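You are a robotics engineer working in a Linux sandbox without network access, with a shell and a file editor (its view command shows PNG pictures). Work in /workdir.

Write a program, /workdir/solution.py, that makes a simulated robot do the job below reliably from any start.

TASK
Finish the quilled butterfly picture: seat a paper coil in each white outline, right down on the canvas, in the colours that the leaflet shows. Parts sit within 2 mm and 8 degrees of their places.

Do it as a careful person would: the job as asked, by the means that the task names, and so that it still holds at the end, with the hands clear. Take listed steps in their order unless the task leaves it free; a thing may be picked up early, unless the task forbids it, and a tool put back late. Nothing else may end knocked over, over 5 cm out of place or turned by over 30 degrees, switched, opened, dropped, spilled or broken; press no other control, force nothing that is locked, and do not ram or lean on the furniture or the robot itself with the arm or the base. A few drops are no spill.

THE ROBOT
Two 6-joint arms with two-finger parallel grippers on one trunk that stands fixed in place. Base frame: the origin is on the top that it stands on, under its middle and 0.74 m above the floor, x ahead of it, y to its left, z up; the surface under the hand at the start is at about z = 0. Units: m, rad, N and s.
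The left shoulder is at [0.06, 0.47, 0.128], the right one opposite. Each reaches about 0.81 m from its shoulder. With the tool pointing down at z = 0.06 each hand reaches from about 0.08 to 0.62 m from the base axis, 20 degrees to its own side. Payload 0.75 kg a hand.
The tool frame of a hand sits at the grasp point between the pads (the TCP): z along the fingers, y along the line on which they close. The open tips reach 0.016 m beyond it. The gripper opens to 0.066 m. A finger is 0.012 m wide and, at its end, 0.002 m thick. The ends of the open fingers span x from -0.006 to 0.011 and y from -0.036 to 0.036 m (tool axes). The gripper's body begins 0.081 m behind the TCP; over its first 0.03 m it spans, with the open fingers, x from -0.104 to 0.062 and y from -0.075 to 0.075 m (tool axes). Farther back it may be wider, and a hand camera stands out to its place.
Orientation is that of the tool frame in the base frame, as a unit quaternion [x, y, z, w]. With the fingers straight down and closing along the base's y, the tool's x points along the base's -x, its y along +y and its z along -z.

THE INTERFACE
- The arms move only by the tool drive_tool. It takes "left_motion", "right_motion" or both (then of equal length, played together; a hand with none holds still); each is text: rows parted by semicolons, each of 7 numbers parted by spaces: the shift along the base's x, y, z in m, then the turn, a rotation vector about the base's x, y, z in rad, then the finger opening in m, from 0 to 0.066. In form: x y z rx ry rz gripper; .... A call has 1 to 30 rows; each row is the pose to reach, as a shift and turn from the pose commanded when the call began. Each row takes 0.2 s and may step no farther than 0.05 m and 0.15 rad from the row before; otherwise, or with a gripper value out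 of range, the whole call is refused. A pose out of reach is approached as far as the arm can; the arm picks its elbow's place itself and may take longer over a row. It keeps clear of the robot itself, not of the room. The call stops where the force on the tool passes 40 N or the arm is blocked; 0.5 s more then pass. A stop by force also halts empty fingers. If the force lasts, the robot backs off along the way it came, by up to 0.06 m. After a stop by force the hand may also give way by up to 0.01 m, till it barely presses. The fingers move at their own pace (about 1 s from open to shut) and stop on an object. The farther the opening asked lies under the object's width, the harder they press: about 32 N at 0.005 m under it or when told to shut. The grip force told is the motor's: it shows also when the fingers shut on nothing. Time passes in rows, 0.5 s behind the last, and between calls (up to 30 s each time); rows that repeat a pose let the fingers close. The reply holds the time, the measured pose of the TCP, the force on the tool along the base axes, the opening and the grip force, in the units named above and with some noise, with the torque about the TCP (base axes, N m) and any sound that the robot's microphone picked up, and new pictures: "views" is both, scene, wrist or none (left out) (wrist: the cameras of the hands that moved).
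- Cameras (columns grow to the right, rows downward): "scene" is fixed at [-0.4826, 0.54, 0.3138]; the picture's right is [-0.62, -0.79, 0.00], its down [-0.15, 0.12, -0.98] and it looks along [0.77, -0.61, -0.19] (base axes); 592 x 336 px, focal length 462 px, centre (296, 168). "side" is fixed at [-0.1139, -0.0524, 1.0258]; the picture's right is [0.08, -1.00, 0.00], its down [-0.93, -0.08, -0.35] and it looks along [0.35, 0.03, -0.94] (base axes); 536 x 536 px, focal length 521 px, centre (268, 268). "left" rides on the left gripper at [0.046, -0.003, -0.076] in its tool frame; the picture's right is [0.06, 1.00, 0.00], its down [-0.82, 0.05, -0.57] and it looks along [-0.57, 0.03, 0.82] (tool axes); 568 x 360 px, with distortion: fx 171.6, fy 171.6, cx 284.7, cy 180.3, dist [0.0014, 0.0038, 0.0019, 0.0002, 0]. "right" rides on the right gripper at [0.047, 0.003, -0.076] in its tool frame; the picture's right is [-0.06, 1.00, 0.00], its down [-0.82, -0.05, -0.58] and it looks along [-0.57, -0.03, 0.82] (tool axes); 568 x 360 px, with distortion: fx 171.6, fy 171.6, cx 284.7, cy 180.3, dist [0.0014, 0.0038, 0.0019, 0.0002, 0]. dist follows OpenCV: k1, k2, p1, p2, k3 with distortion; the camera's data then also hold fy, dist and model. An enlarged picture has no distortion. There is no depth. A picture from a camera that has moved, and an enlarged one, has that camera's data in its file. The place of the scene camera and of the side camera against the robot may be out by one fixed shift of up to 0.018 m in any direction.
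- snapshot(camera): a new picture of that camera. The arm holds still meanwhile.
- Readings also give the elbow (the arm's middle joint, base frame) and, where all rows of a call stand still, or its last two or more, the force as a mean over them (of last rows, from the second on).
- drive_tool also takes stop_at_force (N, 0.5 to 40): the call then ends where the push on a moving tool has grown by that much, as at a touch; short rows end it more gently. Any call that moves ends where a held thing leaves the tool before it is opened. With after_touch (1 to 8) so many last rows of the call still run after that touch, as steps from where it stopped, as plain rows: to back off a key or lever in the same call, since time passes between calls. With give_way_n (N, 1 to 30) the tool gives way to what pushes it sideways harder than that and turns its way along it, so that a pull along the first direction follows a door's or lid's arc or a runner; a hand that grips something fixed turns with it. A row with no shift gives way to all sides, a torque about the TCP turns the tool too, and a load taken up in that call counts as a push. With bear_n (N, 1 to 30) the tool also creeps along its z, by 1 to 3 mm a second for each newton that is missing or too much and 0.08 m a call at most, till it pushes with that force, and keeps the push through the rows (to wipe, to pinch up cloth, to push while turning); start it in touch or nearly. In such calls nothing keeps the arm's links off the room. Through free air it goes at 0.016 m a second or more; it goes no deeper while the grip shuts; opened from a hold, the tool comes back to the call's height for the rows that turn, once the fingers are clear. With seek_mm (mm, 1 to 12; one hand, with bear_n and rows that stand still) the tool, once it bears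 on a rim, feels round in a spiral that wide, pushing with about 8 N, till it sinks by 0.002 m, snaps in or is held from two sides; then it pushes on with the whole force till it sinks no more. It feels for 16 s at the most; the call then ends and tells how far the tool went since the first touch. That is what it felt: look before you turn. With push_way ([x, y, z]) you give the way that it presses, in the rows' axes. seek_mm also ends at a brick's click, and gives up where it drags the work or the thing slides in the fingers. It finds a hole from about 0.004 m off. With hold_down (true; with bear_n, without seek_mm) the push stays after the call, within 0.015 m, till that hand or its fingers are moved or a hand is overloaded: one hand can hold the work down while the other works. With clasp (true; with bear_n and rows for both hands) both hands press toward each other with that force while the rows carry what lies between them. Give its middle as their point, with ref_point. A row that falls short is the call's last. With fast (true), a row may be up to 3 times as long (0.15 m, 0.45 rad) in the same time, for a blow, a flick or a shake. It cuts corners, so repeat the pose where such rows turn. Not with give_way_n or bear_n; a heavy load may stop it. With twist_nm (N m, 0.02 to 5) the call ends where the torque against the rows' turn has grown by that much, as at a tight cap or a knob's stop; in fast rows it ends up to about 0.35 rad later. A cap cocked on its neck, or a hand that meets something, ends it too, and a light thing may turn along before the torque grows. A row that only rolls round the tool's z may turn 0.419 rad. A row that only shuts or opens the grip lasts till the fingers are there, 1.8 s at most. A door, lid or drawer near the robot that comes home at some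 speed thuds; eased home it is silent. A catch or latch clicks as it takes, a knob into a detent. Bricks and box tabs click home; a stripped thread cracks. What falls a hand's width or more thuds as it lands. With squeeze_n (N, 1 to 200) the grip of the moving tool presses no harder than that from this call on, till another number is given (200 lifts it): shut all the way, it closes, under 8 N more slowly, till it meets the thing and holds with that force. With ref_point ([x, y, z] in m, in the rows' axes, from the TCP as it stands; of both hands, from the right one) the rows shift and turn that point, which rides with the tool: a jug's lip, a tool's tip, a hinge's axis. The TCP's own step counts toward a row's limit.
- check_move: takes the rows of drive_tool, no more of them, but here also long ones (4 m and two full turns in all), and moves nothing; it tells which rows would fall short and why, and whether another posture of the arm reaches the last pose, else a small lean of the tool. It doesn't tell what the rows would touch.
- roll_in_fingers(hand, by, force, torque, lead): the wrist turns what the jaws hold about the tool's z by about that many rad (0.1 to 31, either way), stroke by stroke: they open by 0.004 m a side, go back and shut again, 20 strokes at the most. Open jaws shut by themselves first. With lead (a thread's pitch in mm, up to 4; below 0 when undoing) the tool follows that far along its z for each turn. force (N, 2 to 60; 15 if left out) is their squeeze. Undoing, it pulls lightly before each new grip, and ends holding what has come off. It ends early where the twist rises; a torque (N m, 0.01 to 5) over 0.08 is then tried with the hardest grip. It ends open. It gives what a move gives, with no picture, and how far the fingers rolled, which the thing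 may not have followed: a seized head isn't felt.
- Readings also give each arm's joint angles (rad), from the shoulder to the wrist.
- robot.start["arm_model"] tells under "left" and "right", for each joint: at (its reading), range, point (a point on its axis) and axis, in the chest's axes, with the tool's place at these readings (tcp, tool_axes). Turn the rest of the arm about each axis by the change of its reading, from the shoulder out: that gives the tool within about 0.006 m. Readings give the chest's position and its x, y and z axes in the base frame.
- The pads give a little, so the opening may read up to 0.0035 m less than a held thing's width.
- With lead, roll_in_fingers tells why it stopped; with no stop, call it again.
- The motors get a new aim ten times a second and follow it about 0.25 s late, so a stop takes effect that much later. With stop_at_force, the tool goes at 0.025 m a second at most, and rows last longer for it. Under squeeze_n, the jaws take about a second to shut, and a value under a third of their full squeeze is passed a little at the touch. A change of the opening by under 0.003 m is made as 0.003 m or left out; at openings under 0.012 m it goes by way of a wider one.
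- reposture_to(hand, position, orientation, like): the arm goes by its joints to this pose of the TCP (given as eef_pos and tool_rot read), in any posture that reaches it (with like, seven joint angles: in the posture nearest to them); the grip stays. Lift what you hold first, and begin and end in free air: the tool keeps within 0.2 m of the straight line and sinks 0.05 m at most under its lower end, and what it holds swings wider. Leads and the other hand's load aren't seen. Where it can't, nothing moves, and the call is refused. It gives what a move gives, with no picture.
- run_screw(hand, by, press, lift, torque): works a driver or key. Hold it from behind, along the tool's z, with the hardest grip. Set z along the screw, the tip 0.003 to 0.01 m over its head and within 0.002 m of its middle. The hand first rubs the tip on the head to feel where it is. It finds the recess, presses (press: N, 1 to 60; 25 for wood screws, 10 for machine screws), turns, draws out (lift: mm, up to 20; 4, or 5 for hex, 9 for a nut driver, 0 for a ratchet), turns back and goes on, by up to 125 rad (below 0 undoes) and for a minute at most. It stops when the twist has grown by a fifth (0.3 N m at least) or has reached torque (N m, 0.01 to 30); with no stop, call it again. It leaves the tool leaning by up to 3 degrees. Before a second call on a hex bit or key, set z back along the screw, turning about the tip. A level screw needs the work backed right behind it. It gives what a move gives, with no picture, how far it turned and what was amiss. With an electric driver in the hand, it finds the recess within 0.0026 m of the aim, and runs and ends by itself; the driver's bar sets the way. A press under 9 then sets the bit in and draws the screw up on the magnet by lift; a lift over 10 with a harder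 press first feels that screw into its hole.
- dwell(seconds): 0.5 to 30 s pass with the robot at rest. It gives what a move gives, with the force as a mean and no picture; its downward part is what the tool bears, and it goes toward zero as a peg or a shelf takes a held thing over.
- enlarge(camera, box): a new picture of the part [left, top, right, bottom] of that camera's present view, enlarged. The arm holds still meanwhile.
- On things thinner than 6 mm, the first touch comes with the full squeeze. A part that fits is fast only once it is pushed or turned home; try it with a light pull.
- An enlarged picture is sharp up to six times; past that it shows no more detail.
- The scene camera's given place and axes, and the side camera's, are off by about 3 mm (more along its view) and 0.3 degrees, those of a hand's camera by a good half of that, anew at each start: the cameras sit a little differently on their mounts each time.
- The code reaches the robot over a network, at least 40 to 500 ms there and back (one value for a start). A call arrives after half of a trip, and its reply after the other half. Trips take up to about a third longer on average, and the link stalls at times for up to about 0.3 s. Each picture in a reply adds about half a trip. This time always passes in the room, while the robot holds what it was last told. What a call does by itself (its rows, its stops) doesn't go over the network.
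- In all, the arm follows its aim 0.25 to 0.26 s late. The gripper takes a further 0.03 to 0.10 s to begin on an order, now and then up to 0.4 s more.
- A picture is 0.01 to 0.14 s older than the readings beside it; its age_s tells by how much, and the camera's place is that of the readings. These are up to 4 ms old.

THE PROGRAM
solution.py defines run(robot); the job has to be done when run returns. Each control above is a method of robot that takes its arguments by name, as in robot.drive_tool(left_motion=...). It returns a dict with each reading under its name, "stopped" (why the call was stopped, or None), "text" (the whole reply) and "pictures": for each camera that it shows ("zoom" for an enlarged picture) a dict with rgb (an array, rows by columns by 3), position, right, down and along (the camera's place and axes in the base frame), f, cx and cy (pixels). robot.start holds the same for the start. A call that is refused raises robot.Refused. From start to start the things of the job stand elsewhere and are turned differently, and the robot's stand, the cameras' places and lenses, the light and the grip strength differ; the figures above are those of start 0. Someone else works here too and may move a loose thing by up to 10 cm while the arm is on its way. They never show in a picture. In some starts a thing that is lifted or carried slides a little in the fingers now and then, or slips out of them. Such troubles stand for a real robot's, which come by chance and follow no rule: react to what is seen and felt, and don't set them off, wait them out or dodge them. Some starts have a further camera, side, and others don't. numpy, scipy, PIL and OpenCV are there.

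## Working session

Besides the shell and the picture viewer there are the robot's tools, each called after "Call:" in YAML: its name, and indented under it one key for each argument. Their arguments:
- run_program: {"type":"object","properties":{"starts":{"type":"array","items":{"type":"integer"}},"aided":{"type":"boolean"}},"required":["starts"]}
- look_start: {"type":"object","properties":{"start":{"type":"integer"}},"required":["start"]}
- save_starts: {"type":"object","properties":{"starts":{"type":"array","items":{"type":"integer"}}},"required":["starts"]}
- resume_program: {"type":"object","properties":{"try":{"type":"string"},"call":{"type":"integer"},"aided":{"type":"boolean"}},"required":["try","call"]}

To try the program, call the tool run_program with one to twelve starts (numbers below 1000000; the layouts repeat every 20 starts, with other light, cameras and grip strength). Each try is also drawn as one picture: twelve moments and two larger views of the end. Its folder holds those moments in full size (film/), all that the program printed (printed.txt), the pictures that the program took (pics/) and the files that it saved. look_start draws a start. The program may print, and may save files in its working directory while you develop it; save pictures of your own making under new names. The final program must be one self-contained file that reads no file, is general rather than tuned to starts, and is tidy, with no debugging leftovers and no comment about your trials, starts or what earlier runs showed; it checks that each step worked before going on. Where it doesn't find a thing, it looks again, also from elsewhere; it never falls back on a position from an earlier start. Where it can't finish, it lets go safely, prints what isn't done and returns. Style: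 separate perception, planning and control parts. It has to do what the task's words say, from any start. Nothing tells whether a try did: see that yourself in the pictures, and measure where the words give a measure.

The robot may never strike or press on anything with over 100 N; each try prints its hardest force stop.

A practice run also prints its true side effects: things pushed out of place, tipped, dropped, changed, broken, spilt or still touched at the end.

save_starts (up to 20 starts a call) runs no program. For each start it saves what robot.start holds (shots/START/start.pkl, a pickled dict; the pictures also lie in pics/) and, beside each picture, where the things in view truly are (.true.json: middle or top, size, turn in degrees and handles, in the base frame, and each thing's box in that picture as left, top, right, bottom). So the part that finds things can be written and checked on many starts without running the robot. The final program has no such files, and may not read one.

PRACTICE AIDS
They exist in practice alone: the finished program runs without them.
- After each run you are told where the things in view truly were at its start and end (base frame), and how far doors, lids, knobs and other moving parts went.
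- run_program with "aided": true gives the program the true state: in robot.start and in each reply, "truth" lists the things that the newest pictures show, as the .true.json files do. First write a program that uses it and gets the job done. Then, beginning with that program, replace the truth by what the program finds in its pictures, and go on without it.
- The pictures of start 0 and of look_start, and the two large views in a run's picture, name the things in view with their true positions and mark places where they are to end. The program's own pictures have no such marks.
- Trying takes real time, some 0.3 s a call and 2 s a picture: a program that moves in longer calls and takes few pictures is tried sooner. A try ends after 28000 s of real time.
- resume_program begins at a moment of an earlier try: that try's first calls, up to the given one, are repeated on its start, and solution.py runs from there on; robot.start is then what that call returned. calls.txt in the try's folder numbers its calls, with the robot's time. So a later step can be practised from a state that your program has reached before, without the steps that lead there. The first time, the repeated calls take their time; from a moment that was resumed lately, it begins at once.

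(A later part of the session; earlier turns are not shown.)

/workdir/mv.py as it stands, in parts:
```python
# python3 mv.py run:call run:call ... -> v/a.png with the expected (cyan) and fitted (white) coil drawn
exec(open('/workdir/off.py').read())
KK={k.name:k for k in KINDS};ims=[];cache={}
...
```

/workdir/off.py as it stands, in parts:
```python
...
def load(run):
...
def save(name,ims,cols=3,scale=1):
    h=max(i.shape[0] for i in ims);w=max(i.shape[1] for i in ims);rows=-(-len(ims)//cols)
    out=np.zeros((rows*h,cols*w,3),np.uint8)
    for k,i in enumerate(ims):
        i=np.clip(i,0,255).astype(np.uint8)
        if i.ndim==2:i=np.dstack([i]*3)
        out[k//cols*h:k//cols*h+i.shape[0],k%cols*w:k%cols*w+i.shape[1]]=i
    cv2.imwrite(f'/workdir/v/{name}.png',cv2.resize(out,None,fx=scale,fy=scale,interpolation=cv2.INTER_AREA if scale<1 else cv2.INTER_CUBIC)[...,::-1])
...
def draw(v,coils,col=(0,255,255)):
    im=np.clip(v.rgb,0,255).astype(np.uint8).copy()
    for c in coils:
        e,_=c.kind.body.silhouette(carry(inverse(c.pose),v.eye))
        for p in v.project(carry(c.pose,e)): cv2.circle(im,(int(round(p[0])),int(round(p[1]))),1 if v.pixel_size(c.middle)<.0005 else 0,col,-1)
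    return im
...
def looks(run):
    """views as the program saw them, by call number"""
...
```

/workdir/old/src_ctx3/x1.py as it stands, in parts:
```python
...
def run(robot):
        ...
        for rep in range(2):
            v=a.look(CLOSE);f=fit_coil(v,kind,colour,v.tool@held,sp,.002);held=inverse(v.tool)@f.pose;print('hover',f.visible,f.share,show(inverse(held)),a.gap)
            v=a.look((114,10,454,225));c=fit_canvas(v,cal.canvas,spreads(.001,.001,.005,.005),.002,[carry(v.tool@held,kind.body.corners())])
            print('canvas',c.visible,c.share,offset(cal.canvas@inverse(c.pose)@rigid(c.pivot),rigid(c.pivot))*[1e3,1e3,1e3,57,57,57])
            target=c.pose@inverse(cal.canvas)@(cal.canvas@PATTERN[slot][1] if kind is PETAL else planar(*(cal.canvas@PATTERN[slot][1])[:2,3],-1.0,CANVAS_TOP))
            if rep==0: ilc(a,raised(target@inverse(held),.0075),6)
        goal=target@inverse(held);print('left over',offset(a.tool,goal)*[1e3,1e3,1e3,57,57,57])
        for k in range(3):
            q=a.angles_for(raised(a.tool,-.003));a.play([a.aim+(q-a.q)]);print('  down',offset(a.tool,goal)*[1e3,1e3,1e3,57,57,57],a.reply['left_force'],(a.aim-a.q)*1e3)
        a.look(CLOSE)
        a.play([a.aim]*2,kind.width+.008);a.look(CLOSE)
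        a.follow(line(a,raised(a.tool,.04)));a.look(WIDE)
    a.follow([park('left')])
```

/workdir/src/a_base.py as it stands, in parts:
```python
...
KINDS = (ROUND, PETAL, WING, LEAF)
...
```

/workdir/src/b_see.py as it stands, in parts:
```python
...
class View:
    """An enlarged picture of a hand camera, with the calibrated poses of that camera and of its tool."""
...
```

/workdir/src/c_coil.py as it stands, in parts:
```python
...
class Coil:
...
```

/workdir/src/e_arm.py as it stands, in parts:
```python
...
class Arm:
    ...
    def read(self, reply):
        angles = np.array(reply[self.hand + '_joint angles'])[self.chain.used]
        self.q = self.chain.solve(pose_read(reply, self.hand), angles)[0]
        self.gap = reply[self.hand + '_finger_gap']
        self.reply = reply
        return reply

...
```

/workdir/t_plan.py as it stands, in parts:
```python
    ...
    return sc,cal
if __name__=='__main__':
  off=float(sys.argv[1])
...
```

View /workdir/runs/030_start31/film.png

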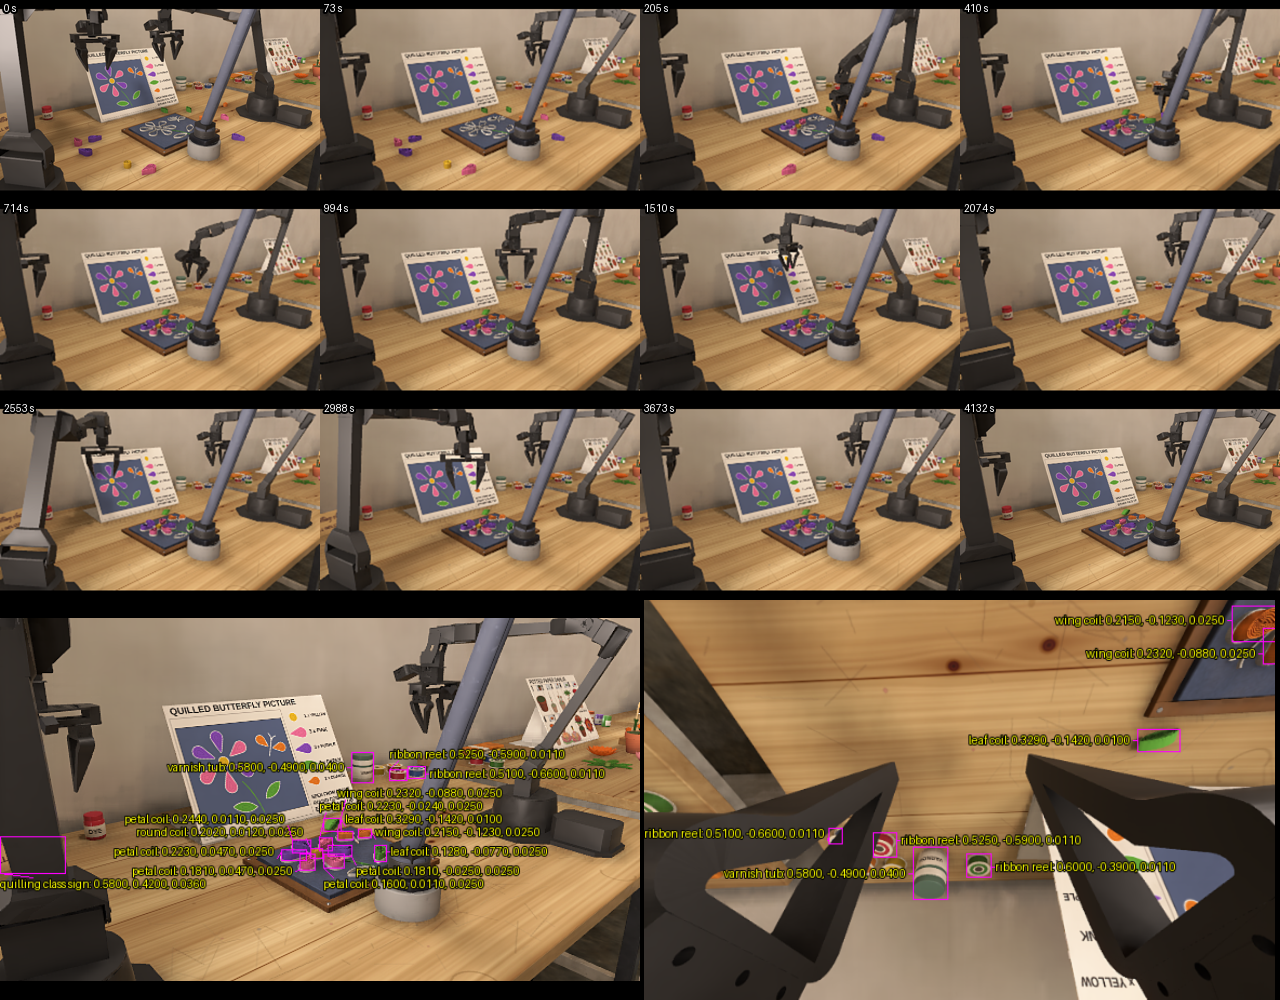

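```bash
cd /workdir && sed -n 135,222p runs/030_start31/trace.txt | cut -c1-150; sed -n 359,370p runs/030_start31/trace.txt | cut -c1-200; grep -n -A14 "^    181[3-9] spiral" runs/030_start31/trace.txt | head -50 | cut -c1-150
```

```text
===== 169 right leaf green cost 0.45 9 [ 358.8  -160.92    0.31    0.      0.    174.18] [   3.24    0.     25.26   -0.   -162.81   -0.  ]
    171 spiral 0.91 [-0.68  1.18 -1.57 -0.27 -1.34 -1.09]
    173 spiral 0.92 [-0.14  0.1   0.05 -0.12 -1.01 -0.02]
    stage [  0.32   1.1  -17.98  -0.06  -0.01  -0.18]
    down [-0.41  0.02  0.21 -0.01 -0.13  0.17]
    grip 0.0197 19.4
    177 spiral 0.94 [-0.38 -0.19 -0.38  0.06 -0.7   0.02]
  -- 178 [0. 0.]
# CUT 179 stopped in row 7 (right hand): the held thing left the tool; the commanded pose is now the measured one []
# DROP 180 [ 320.41 -130.86   46.01    5.66  -16.37  132.98]
===== 184 right leaf green cost 0.45 9 [ 294.92 -252.06    0.31    0.      0.    153.78] [   3.24    0.     25.26   -0.   -162.81   -0.  ]
    187 spiral 0.90 [-1.53  1.76 -0.89 -0.55 -1.33  1.05]
    189 spiral 0.92 [-0.15  0.43 -0.11 -0.44 -1.05  0.16]
    stage [  0.22  -0.33 -16.1   -0.09   0.19   0.1 ]
    down [ 0.58 -0.04 -0.63 -0.07  0.17 -0.05]
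    grip 0.0197 19.4
    193 spiral 0.93 [-0.59 -0.66 -0.04 -0.15 -0.69 -0.17]
  -- 194 [0. 0.]
    197 spiral 0.91 [-0.03  0.51  0.52  1.92  0.13  0.03]
    exact (38, 1.0) [ 0.23 -0.38 -0.5  -0.29 -0.4  -0.05]
    canvas (24, 1.0) [ 0.17 -0.11  0.09  0.01  0.01  0.02]
    199 spiral 0.93 [-0.33  0.26  0.36 -0.13  0.83  0.05]
    exact (38, 1.0) [ 0.16 -0.29 -0.18 -0.29 -0.14 -0.2 ]
    canvas (21, 1.0) [-0.01  0.02 -0.27 -0.    0.01 -0.11]
    hover [  0.54  -0.01 -14.82   0.35  -0.66   0.11] tips 9.4
    lower [-1.39  1.29 11.12 -0.71  0.35  0.15] [-1.6, -2.2, 2.8]
    lower [-2.56  2.37  3.73 -0.2   0.86  0.03] [0.4, 0.1, 15.6]
    202 spiral 0.92 [ 0.09  0.57  0.61  2.68 -0.95 -0.47]
    202 contact [-2.66  2.73  4.15  2.04  2.23 -0.63] foot 5.2
  -- 203 [0. 0.]
    205 spiral 0.90 [ 0.01  0.58  0.36  1.2  -0.53  0.19]
    exact (39, 1.0) [ 0.34 -0.26 -0.41 -0.3  -1.04 -0.12]
    canvas (27, 1.0) [ 0.41 -0.08 -0.2   0.    0.01 -0.03]
    207 spiral 0.91 [-0.26  0.35  0.44  0.59  0.78  0.05]
    exact (39, 1.0) [ 0.29 -0.34 -0.49 -0.11 -0.77 -0.01]
    canvas (14, 1.0) [-0.21  0.28  0.09  0.   -0.   -0.05]
    hover [ -0.36   0.02 -17.43  -0.71   0.34  -0.04] tips 8.3
    lower [-1.41  1.93 10.03  0.65  0.5   0.2 ] [0.5, 1.5, 3.6]
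    lower [-0.47  0.59  1.27  0.62  0.89  0.4 ] [0.1, -0.1, 13.4]
    210 spiral 0.90 [-0.72  0.99  0.67  3.31  3.   -0.58]
    210 contact [-1.28  0.59  1.41  0.6   4.78 -0.23] foot 3.6
  -- 211 [-0.6  0. ]
    213 spiral 0.89 [-0.44  0.16  0.63 -0.9   1.39  0.32]
    exact (39, 1.0) [ 0.38 -0.43 -0.56 -0.53 -1.03 -0.03]
    canvas (28, 1.0) [-0.11 -0.3   0.38  0.01  0.03  0.17]
    215 spiral 0.91 [-0.28  0.57  0.65  1.05  0.62 -0.03]
    exact (39, 1.0) [ 0.27 -0.57 -0.61 -0.83 -0.41 -0.01]
    canvas (17, 1.0) [ 0.13  0.04  0.22  0.01 -0.01 -0.01]
    hover [ -1.34  -0.11 -15.95  -0.15   0.04   0.09] tips 8.5
    lower [-0.28  0.85  8.35  0.22  0.16 -0.09] [1.1, 0.7, 3.5]
    lower [-0.01 -0.19  0.67  0.34  0.21  0.05] [2.6, 0.2, 11.1]
    218 spiral 0.90 [-0.67  0.98  0.51  3.18  2.52 -0.47]
    218 contact [-1.21 -0.29  0.54 -0.08  3.33 -0.44] foot 2.0
  -- 219 [0.6 0. ]
    222 spiral 0.81 [ 0.12 -0.07  0.74  1.11 -1.72  0.61]
    lower [ 3.08  1.19  8.94  0.32 -0.69  0.17] [0.0, 1.3, 3.4]
    lower [ 1.22  0.28  0.66  0.32 -0.69  0.18] [0.5, 2.2, 4.3]
    228 spiral 0.89 [ 0.56  0.8  -0.52 -0.99  0.74 -0.16]
===== 230 right leaf green cost 0.45 9 [ 333.13 -140.89    0.31    0.      0.    109.13] [ -1.33   0.    25.85   0.   162.81   0.  ]
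    232 spiral 0.06 False
    232 spiral 0.11 False
    232 spiral 0.08 False
    edges None None
===== 234 right wing orange cost 1.63 8 [ 224.59 -436.62    0.31    0.      0.    -63.24] [   4.77    0.     24.94   -0.   -151.35   -0.  ]
    236 spiral 0.88 [-1.7  -1.5  -1.47 -0.84  0.7   5.99]
    238 spiral 0.88 [ 0.52  0.22  0.29 -0.79 -0.09 -0.06]
    stage [  1.04   0.11 -17.07   0.12   0.24  -0.24]
    down [ 0.36 -1.03 -1.11  0.28  0.15 -0.39]
    down [ 0.18 -0.34  0.19  0.16  0.24 -0.52]
    grip 0.0197 19.1
    243 spiral 0.90 [-0.53 -0.28 -0.19 -1.62  0.07 -0.14]
  -- 244 [0. 0.]
    247 spiral 0.94 [ 0.06 -0.03  0.17 -0.27 -0.28  0.05]
    exact (36, 1.0) [ 0.04 -0.12 -0.17 -0.34 -0.    0.09]
    canvas (18, 1.0) [-1.07  0.67 -0.   -0.    0.   -0.02]
    249 spiral 0.94 [-0.09 -0.12  0.17 -0.56  0.22 -0.12]
    exact (36, 1.0) [ 0.04 -0.09 -0.03 -0.34 -0.01  0.09]
    canvas (16, 1.0) [ 0.06  0.1   0.02 -0.    0.   -0.02]
    hover [ -0.29   0.19 -16.32   0.89  -0.14  -0.23] tips 8.5
    lower [-0.15  0.13  8.33  0.13  0.89  0.24] [0.6, 1.6, 3.3]
    lower [ 0.17  0.14 -1.17  0.11  0.91  0.16] [-0.9, -2.7, 4.5]
    252 spiral 0.88 [ 0.11  0.85 -0.04  3.55 -0.66 -0.09]
    252 contact [ 0.94 -0.01 -1.24 -0.54 -2.29  0.16] foot -0.4
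    canvas (15, 1.0) [ 0.04  0.21  0.02 -0.    0.   -0.04]
    255 spiral 0.87 [ 0.2   1.6  -1.51  7.15 -1.09 -0.03]
    seated? aside 0.3 tilt 7.2 foot 1.2
    256 spiral 0.86 [ 0.13 -0.06 -0.87  1.21 -0.16 -0.17]
===== 258 left petal pink cost 7.00 None [ 32.41 185.36   0.31   0.     0.    87.19] [   9.87   -5.55   21.53 -107.68 -107.68  -33.31]
===== 417 left leaf green cost 5.80 10 [587.65 551.84   0.31   0.     0.    59.59] [   0.      4.     25.18  114.69 -114.69   23.25]
    422 spiral 0.15 False
    422 spiral 0.25 False
    422 spiral 0.23 False
    edges None None
# CUT 428 stopped in row 6 (left hand): the force on the tool passed its limit at 60 N (the readings are from after the stop); the commanded pose is now the measured one []
# CUT 430 stopped in row 3 (left hand): the force on the tool passed its limit at 54 N (the readings are from after the stop); the commanded pose is now the measured one []
===== 449 left leaf green cost 5.82 10 [608.56 571.44   0.31   0.     0.    87.09] [ -0.     2.15  25.96 114.69 114.69 -23.25]
    451 spiral 0.06 False
    451 spiral 0.20 False
    451 spiral 0.11 False
    edges None None
460:    1814 spiral 0.92 [-0.56  0.57  0.54 -0.55  1.79 -0.01]
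461-    seated? aside 0.7 tilt 1.9 foot 0.9
462:    1814 spiral 0.89 [ 0.26  0.5   0.21 -0.04  0.6   0.1 ]
463-    seated? aside 0.7 tilt 0.6 foot 0.4
464:    1814 spiral 0.88 [-0.08 -0.48  0.09  0.17  0.76  0.07]
465-    seated? aside 0.6 tilt 0.8 foot 0.5
466:    1814 spiral 0.90 [-0.   -0.48 -0.05 -0.17  0.56  0.07]
467-    seated? aside 0.5 tilt 0.6 foot 0.2
468:    1814 spiral 0.91 [ 0.16 -0.4  -0.26 -0.27 -0.49 -0.41]
469-    seated? aside 0.4 tilt 0.6 foot 0.0
470:    1814 spiral 0.92 [ 0.67 -0.3   0.18  0.37 -0.9   0.4 ]
471-    seated? aside 0.6 tilt 1.0 foot 0.6
472-    canvas (67, 1.0) [-0.31 -0.75  0.05  0.03  0.01 -0.28]
473:    1816 spiral 0.92 [ 0.88 -0.39 -0.45  0.1  -1.25  0.16]
474-    seated? aside 0.7 tilt 1.3 foot 0.3
475-    canvas (38, 1.0) [-0.88  0.65 -0.03 -0.02  0.   -0.22]
476:    1818 spiral 0.88 [-1.85 -1.77 -0.63 -4.21  6.81 -0.14]
477-    seated? aside 0.6 tilt 8.0 foot 2.3
478-    canvas None None
479-    1820 spiral 0.90 [-0.72  1.56  0.4   5.26 -0.5   0.04]
480-    seated? aside 0.9 tilt 5.3 foot 2.4
481-    canvas (60, 1.0) [ 0.02  0.   -0.25 -0.04 -0.01 -0.05]
482-    1822 spiral 0.96 [ 0.26  0.27 -0.25 -0.75  0.22 -0.14]
483-    seated? aside 0.6 tilt 0.8 foot -0.0
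484-    1824 spiral 0.88 [-1.5   1.05 -0.39  1.92 -0.02 -0.01]
485-    1826 spiral 0.88 [-1.14 -0.64 -0.46 -0.67  1.76 -0.07]
486-    1829 spiral 0.11 False
487-    1829 spiral 0.12 False
488-    1829 spiral 0.12 False
489-    edges None None
490-    1832 spiral 0.06 False
```

```bash
cd /workdir && ls -la runs/030_start31/log.pkl && cat > /tmp/i1.py <<'EOF'
exec(open('/workdir/off.py').read())
L,cal,V=looks('030_start31')
keep={n:{k:x for k,x in v.__dict__.items() if k!='picture'} for n,v in V.items() if n<460 or 1810<n<1830}
n=0;E=[]
for e in L[1:]:
    if 'kw' in e: n+=1
    if n<460 or 1810<n<1830:
        e=dict(e,n=n)
        if 'r' in e: e['r']={k:x for k,x in e['r'].items() if k!='pictures'}
        E.append(e)
pickle.dump((keep,E,cal.values,L[0]['r']),open('/tmp/s31.pkl','wb'))
EOF
python3 /tmp/i1.py; cat > /tmp/i2.py <<'EOF'
exec(open('/workdir/off.py').read())
KK={k.name:k for k in KINDS}
keep,E,vals,st=pickle.load(open('/tmp/s31.pkl','rb'));V={}
for n,d in keep.items(): V[n]=View.__new__(View);V[n].__dict__=d
def pics(ns):
    ims=[]
    for n in ns:
        s=[e for e in E if e['n']==n and e['tag']=='spiral']
        cs=[Coil(KK[e['kind']],'',e['pose']) for e in s if e['pose'] is not None]
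        im=draw(V[n],cs);cv2.putText(im,str(n),(5,20),0,.7,(255,255,255),2);ims.append(im)
    return ims
if __name__=='__main__': save('a',pics([int(a) for a in sys.argv[1:]]),3,.85)
EOF
python3 /tmp/i2.py 249 252 255 1818 1820 218 232 422 183
```

```text
-rw-r--r-- 1 agent agent 751255713 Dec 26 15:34 runs/030_start31/log.pklbash:  6478 Killed                     python3 /tmp/i1.py
Traceback (most recent call last):
  File "/tmp/i2.py", line 3, in <module>
    keep,E,vals,st=pickle.load(open('/tmp/s31.pkl','rb'));V={}
                               ~~~~^^^^^^^^^^^^^^^^^^^^^
FileNotFoundError: [Errno 2] No such file or directory: '/tmp/s31.pkl'
```

View /workdir/v/a.png

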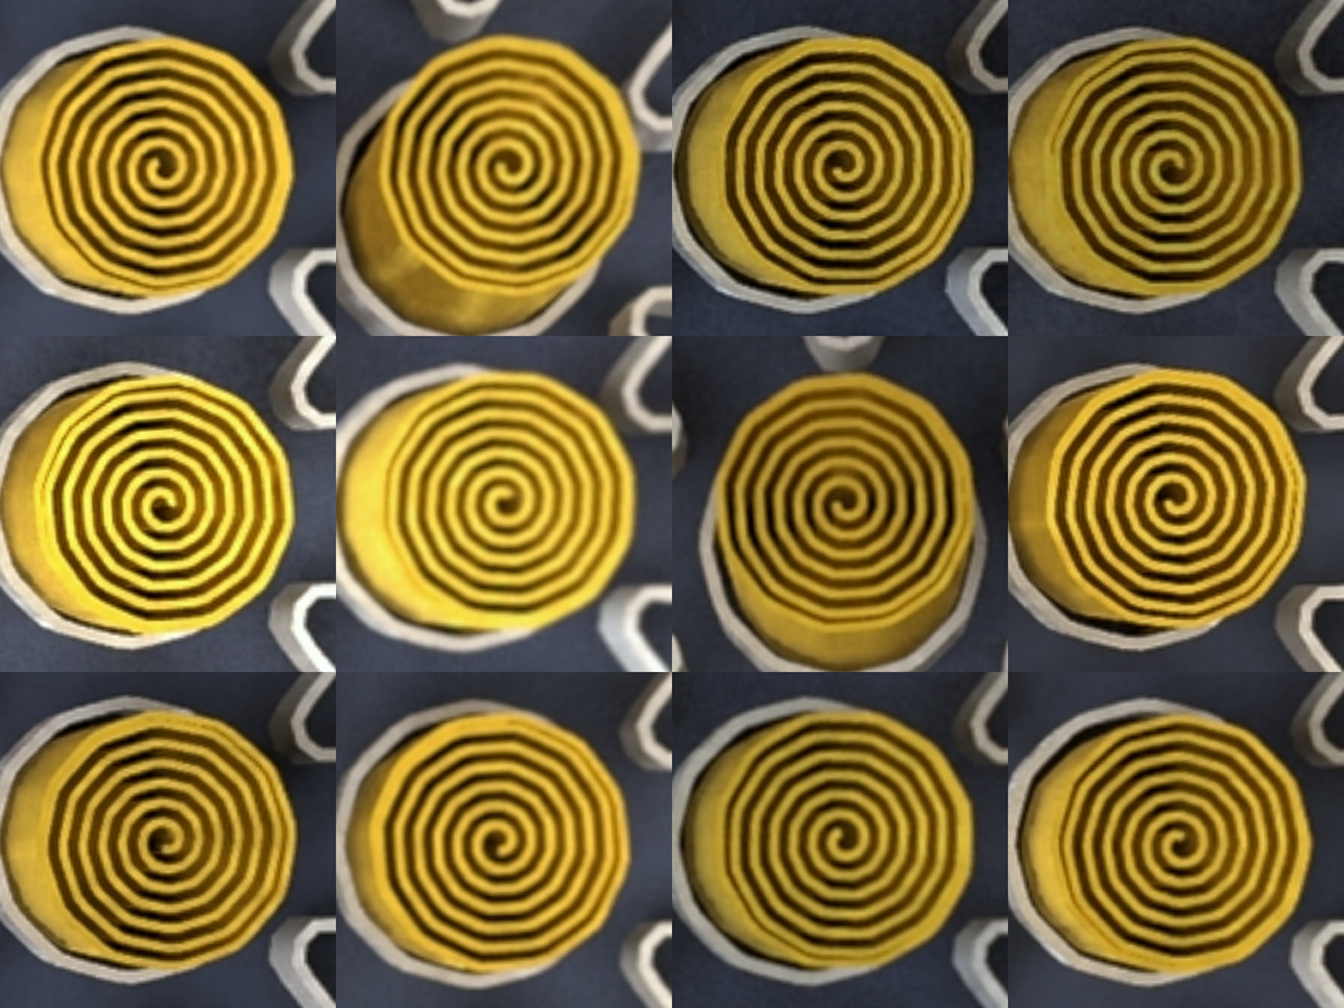

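```bash
cd /workdir && free -g | head -2; df -h . | tail -1; python3 - <<'EOF'
import pickle
L=pickle.load(open('/workdir/runs/030_start31/log.pkl','rb'));n=0
for e in L[1:]:
    if 'kw' in e: n+=1
    if not(n<460 or 1810<n<1830):
        if 'r' in e: e['r']={}
        if e['tag']!='enlarge' : e['tag']='x'
        else: e['tag']='x'
pickle.dump(L,open('/workdir/runs/030_start31/log.pkl','wb'))
EOF
python3 /tmp/i1.py && python3 /tmp/i2.py 249 252 255 1818 1820 218 232 422 183
```

```text
               total        used        free      shared  buff/cache   available
Mem:               3           0           3           0           0           3
/dev/vda        252G  7.6G   74G  10% /Traceback (most recent call last):
  File "/tmp/i2.py", line 12, in <module>
    if __name__=='__main__': save('a',pics([int(a) for a in sys.argv[1:]]),3,.85)
                                      ~~~~^^^^^^^^^^^^^^^^^^^^^^^^^^^^^^^^
  File "/tmp/i2.py", line 10, in pics
    im=draw(V[n],cs);cv2.putText(im,str(n),(5,20),0,.7,(255,255,255),2);ims.append(im)
            ~^^^
KeyError: 183
```

View /workdir/v/a.png

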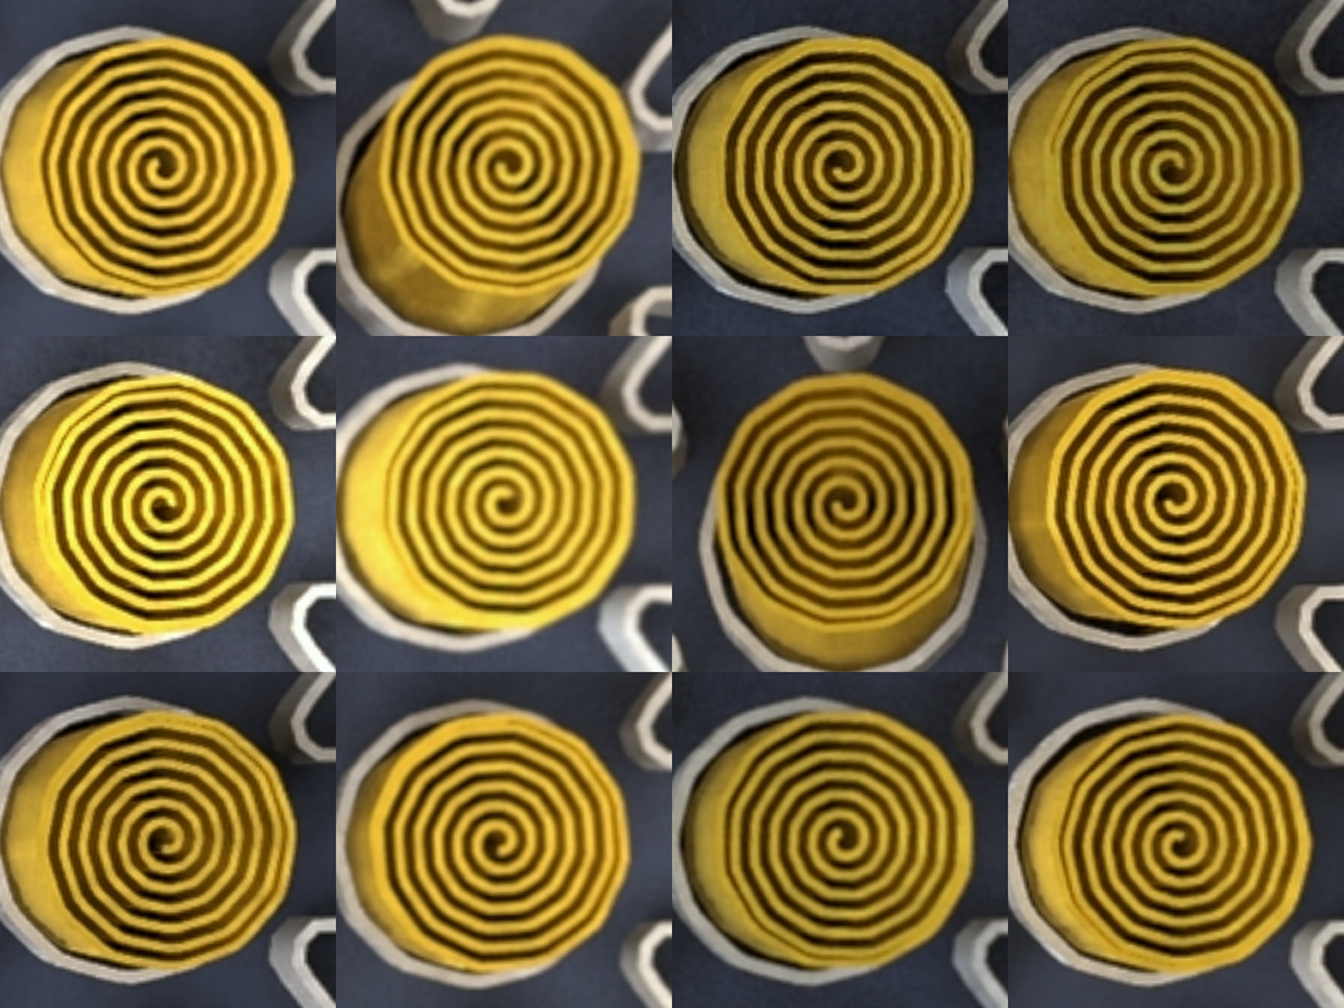

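```bash
cd /workdir && rm v/a.png; python3 /tmp/i2.py 249 252 255 1818 1820 218 232 422 184 && echo ok
```

```text
ok
```

View /workdir/v/a.png

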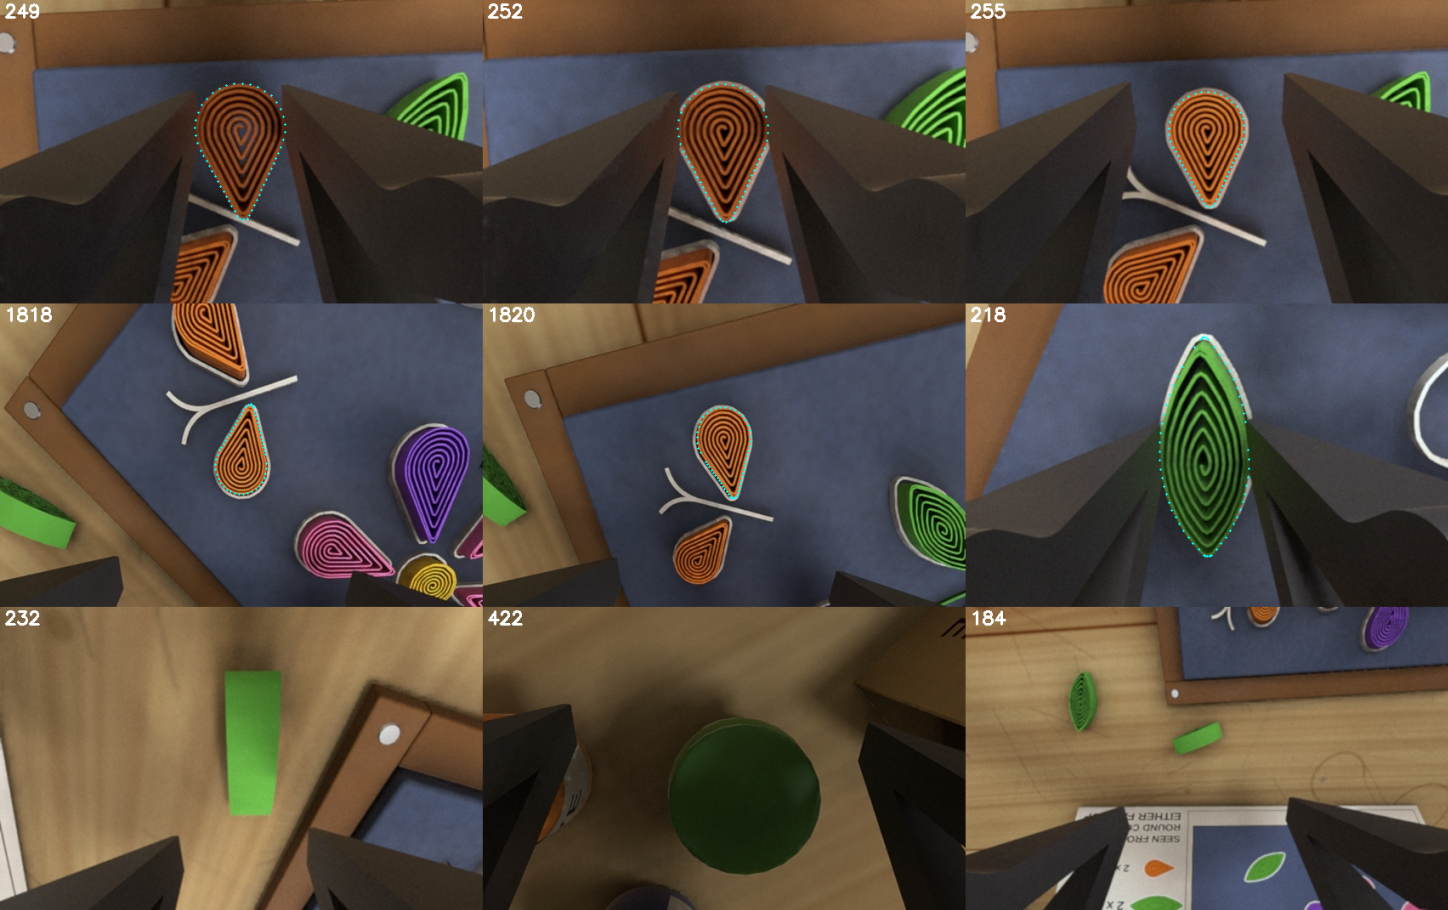

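```bash
cd /workdir && python3 - <<'EOF'
import json,glob,collections,numpy as np
R=collections.defaultdict(list)
for f in glob.glob('shots/*/pics/*.true.json'):
    T=json.load(open(f));T=T if isinstance(T,list) else T.get('things',T)
    for t in T:
        R[t['name']].append([*t.get('centre',t.get('top')),*t['size']])
for k,v in R.items():
    v=np.array(v)
    if 'coil' in k or k in('leaflet','outlined canvas'): print(k,len(v),v.min(0)[:3],v.max(0)[:3],v[0,3:],v.min(0)[3:],v.max(0)[3:])
    else: print(k,np.unique(v.round(2),axis=0).tolist())
EOF
python3 - <<'EOF'
exec(open('/tmp/i2.py').read().replace("if __name__=='__main__'","if 0"))
for e in E:
    if 'kw' in e and 421<=e['n']<=432 and 'left_eef_pos' in e['r']: print(e['n'],e['tag'],e['r']['left_eef_pos'],e['r']['left_force'],e['r']['left_tool_rot'],e['r']['stopped'] and e['r']['stopped'][:60])
ims=[V[n].rgb for n in V if 362<n<388][-6:];save('a',ims,3,.8)
EOF
```

```text
round coil 160 [0.088 0.119 0.008] [0.42  0.303 0.008] [0.022 0.022 0.015] [0.022 0.022 0.015] [0.022 0.022 0.015]
petal coil 960 [-0.018 -0.519  0.008] [0.584 0.422 0.008] [0.046 0.026 0.015] [0.046 0.026 0.015] [0.046 0.026 0.015]
leaf coil 320 [ 0.228 -0.388  0.008] [ 0.523 -0.008  0.008] [0.052 0.021 0.015] [0.052 0.021 0.015] [0.052 0.021 0.015]
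wing coil 320 [ 0.003 -0.439  0.008] [ 0.393 -0.101  0.008] [0.032 0.021 0.015] [0.032 0.021 0.015] [0.032 0.021 0.015]
outlined canvas 156 [ 0.18  -0.08   0.011] [0.33  0.07  0.011] [0.24  0.2   0.022] [0.24  0.2   0.022] [0.24  0.2   0.022]
leaflet 156 [ 0.506 -0.111  0.133] [0.674 0.051 0.133] [0.42  0.193 0.265] [0.42  0.193 0.265] [0.42  0.193 0.265]
dye tub [[0.61, 0.27, 0.03, 0.04, 0.04, 0.05], [0.66, 0.27, 0.03, 0.04, 0.04, 0.05], [0.68, 0.6, 0.03, 0.04, 0.04, 0.05], [0.71, 0.22, 0.03, 0.04, 0.04, 0.05], [0.71, 0.27, 0.03, 0.04, 0.04, 0.05], [0.71, 0.32, 0.03, 0.04, 0.04, 0.05]]
ribbon reel [[0.6, -0.39, 0.01, 0.05, 0.05, 0.02], [0.66, -0.56, 0.01, 0.05, 0.05, 0.02], [0.68, -0.49, 0.01, 0.05, 0.05, 0.02], [0.74, -0.55, 0.01, 0.05, 0.05, 0.02]]
quilling class sign [[0.58, 0.42, 0.04, 0.15, 0.05, 0.07], [0.63, 0.42, 0.04, 0.15, 0.05, 0.07], [0.68, 0.42, 0.04, 0.15, 0.05, 0.07], [0.68, 0.47, 0.04, 0.15, 0.05, 0.07], [0.73, 0.52, 0.04, 0.15, 0.05, 0.07]]
varnish tub [[0.73, -0.39, 0.04, 0.06, 0.06, 0.08]]
421 drive_tool [0.586, 0.554, 0.069] [-8.1, -3.3, 1.9] [0.951, -0.224, 0.2, 0.075] None
423 drive_tool [0.5792, 0.5503, 0.1605] [-4.2, -0.4, -4.2] [-0.372, 0.921, -0.093, 0.062] None
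424 drive_tool [0.5736, 0.5536, 0.2034] [-12.2, -3.0, -5.3] [-0.028, 0.997, -0.023, 0.069] None
426 drive_tool [0.5039, 0.5517, 0.2006] [10.8, 2.7, 2.5] [-0.026, 0.999, -0.022, -0.005] None
428 drive_tool [0.6188, 0.5579, 0.2035] [-9.0, -1.9, -3.3] [-0.019, 0.993, -0.02, 0.117] stopped in row 6 (left hand): the force on the tool passed i
429 reposture_to [0.6189, 0.5581, 0.2058] [6.0, 1.4, 1.9] [-0.019, 0.992, -0.02, 0.12] None
430 drive_tool [0.619, 0.5624, 0.2076] [-6.1, 1.2, 0.2] [-0.026, 0.993, -0.006, 0.119] stopped in row 3 (left hand): the force on the tool passed i
431 reposture_to [0.6186, 0.5628, 0.2105] [-8.7, -1.8, -5.3] [-0.028, 0.992, -0.006, 0.12] None
432 drive_tool [0.0976, 0.0968, 0.1768] [3.8, -8.6, 0.4] [0.102, 0.964, 0.028, -0.245] None
```

View /workdir/v/a.png

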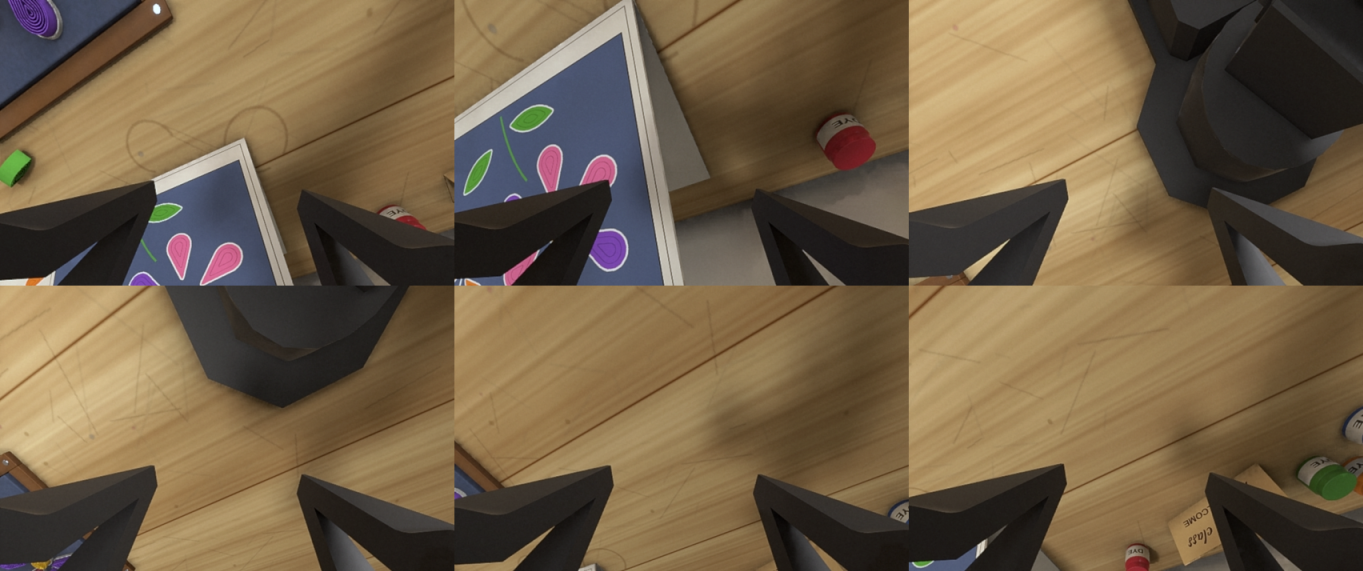

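```bash
cd /workdir && cat build.sh && wc -l src/*.py dev.py && cat src/a_base.py src/b_see.py
```

```text
#!/bin/sh
# ./build.sh [extra files]  -> development build;  ./build.sh final -> clean build
cd /workdir
P="src/a_base.py src/b_see.py src/c_coil.py src/c0_spiral.py src/c1_leaflet.py src/c2_scene.py src/d_plan.py src/e_arm.py src/f_job.py src/g_work.py"
if [ "$1" = final ]; then cat $P | grep -v '#D$' > solution.py; else cat $P "$@" src/dev.py > solution.py; fi
python3 -m py_compile solution.py
  327 src/a_base.py
  263 src/b_see.py
  118 src/c0_spiral.py
   56 src/c1_leaflet.py
  157 src/c2_scene.py
  148 src/c_coil.py
  299 src/d_plan.py
   35 src/dev.py
  125 src/e_arm.py
  172 src/f_job.py
  331 src/g_work.py
 2031 totalwc: dev.py: No such file or directory
```

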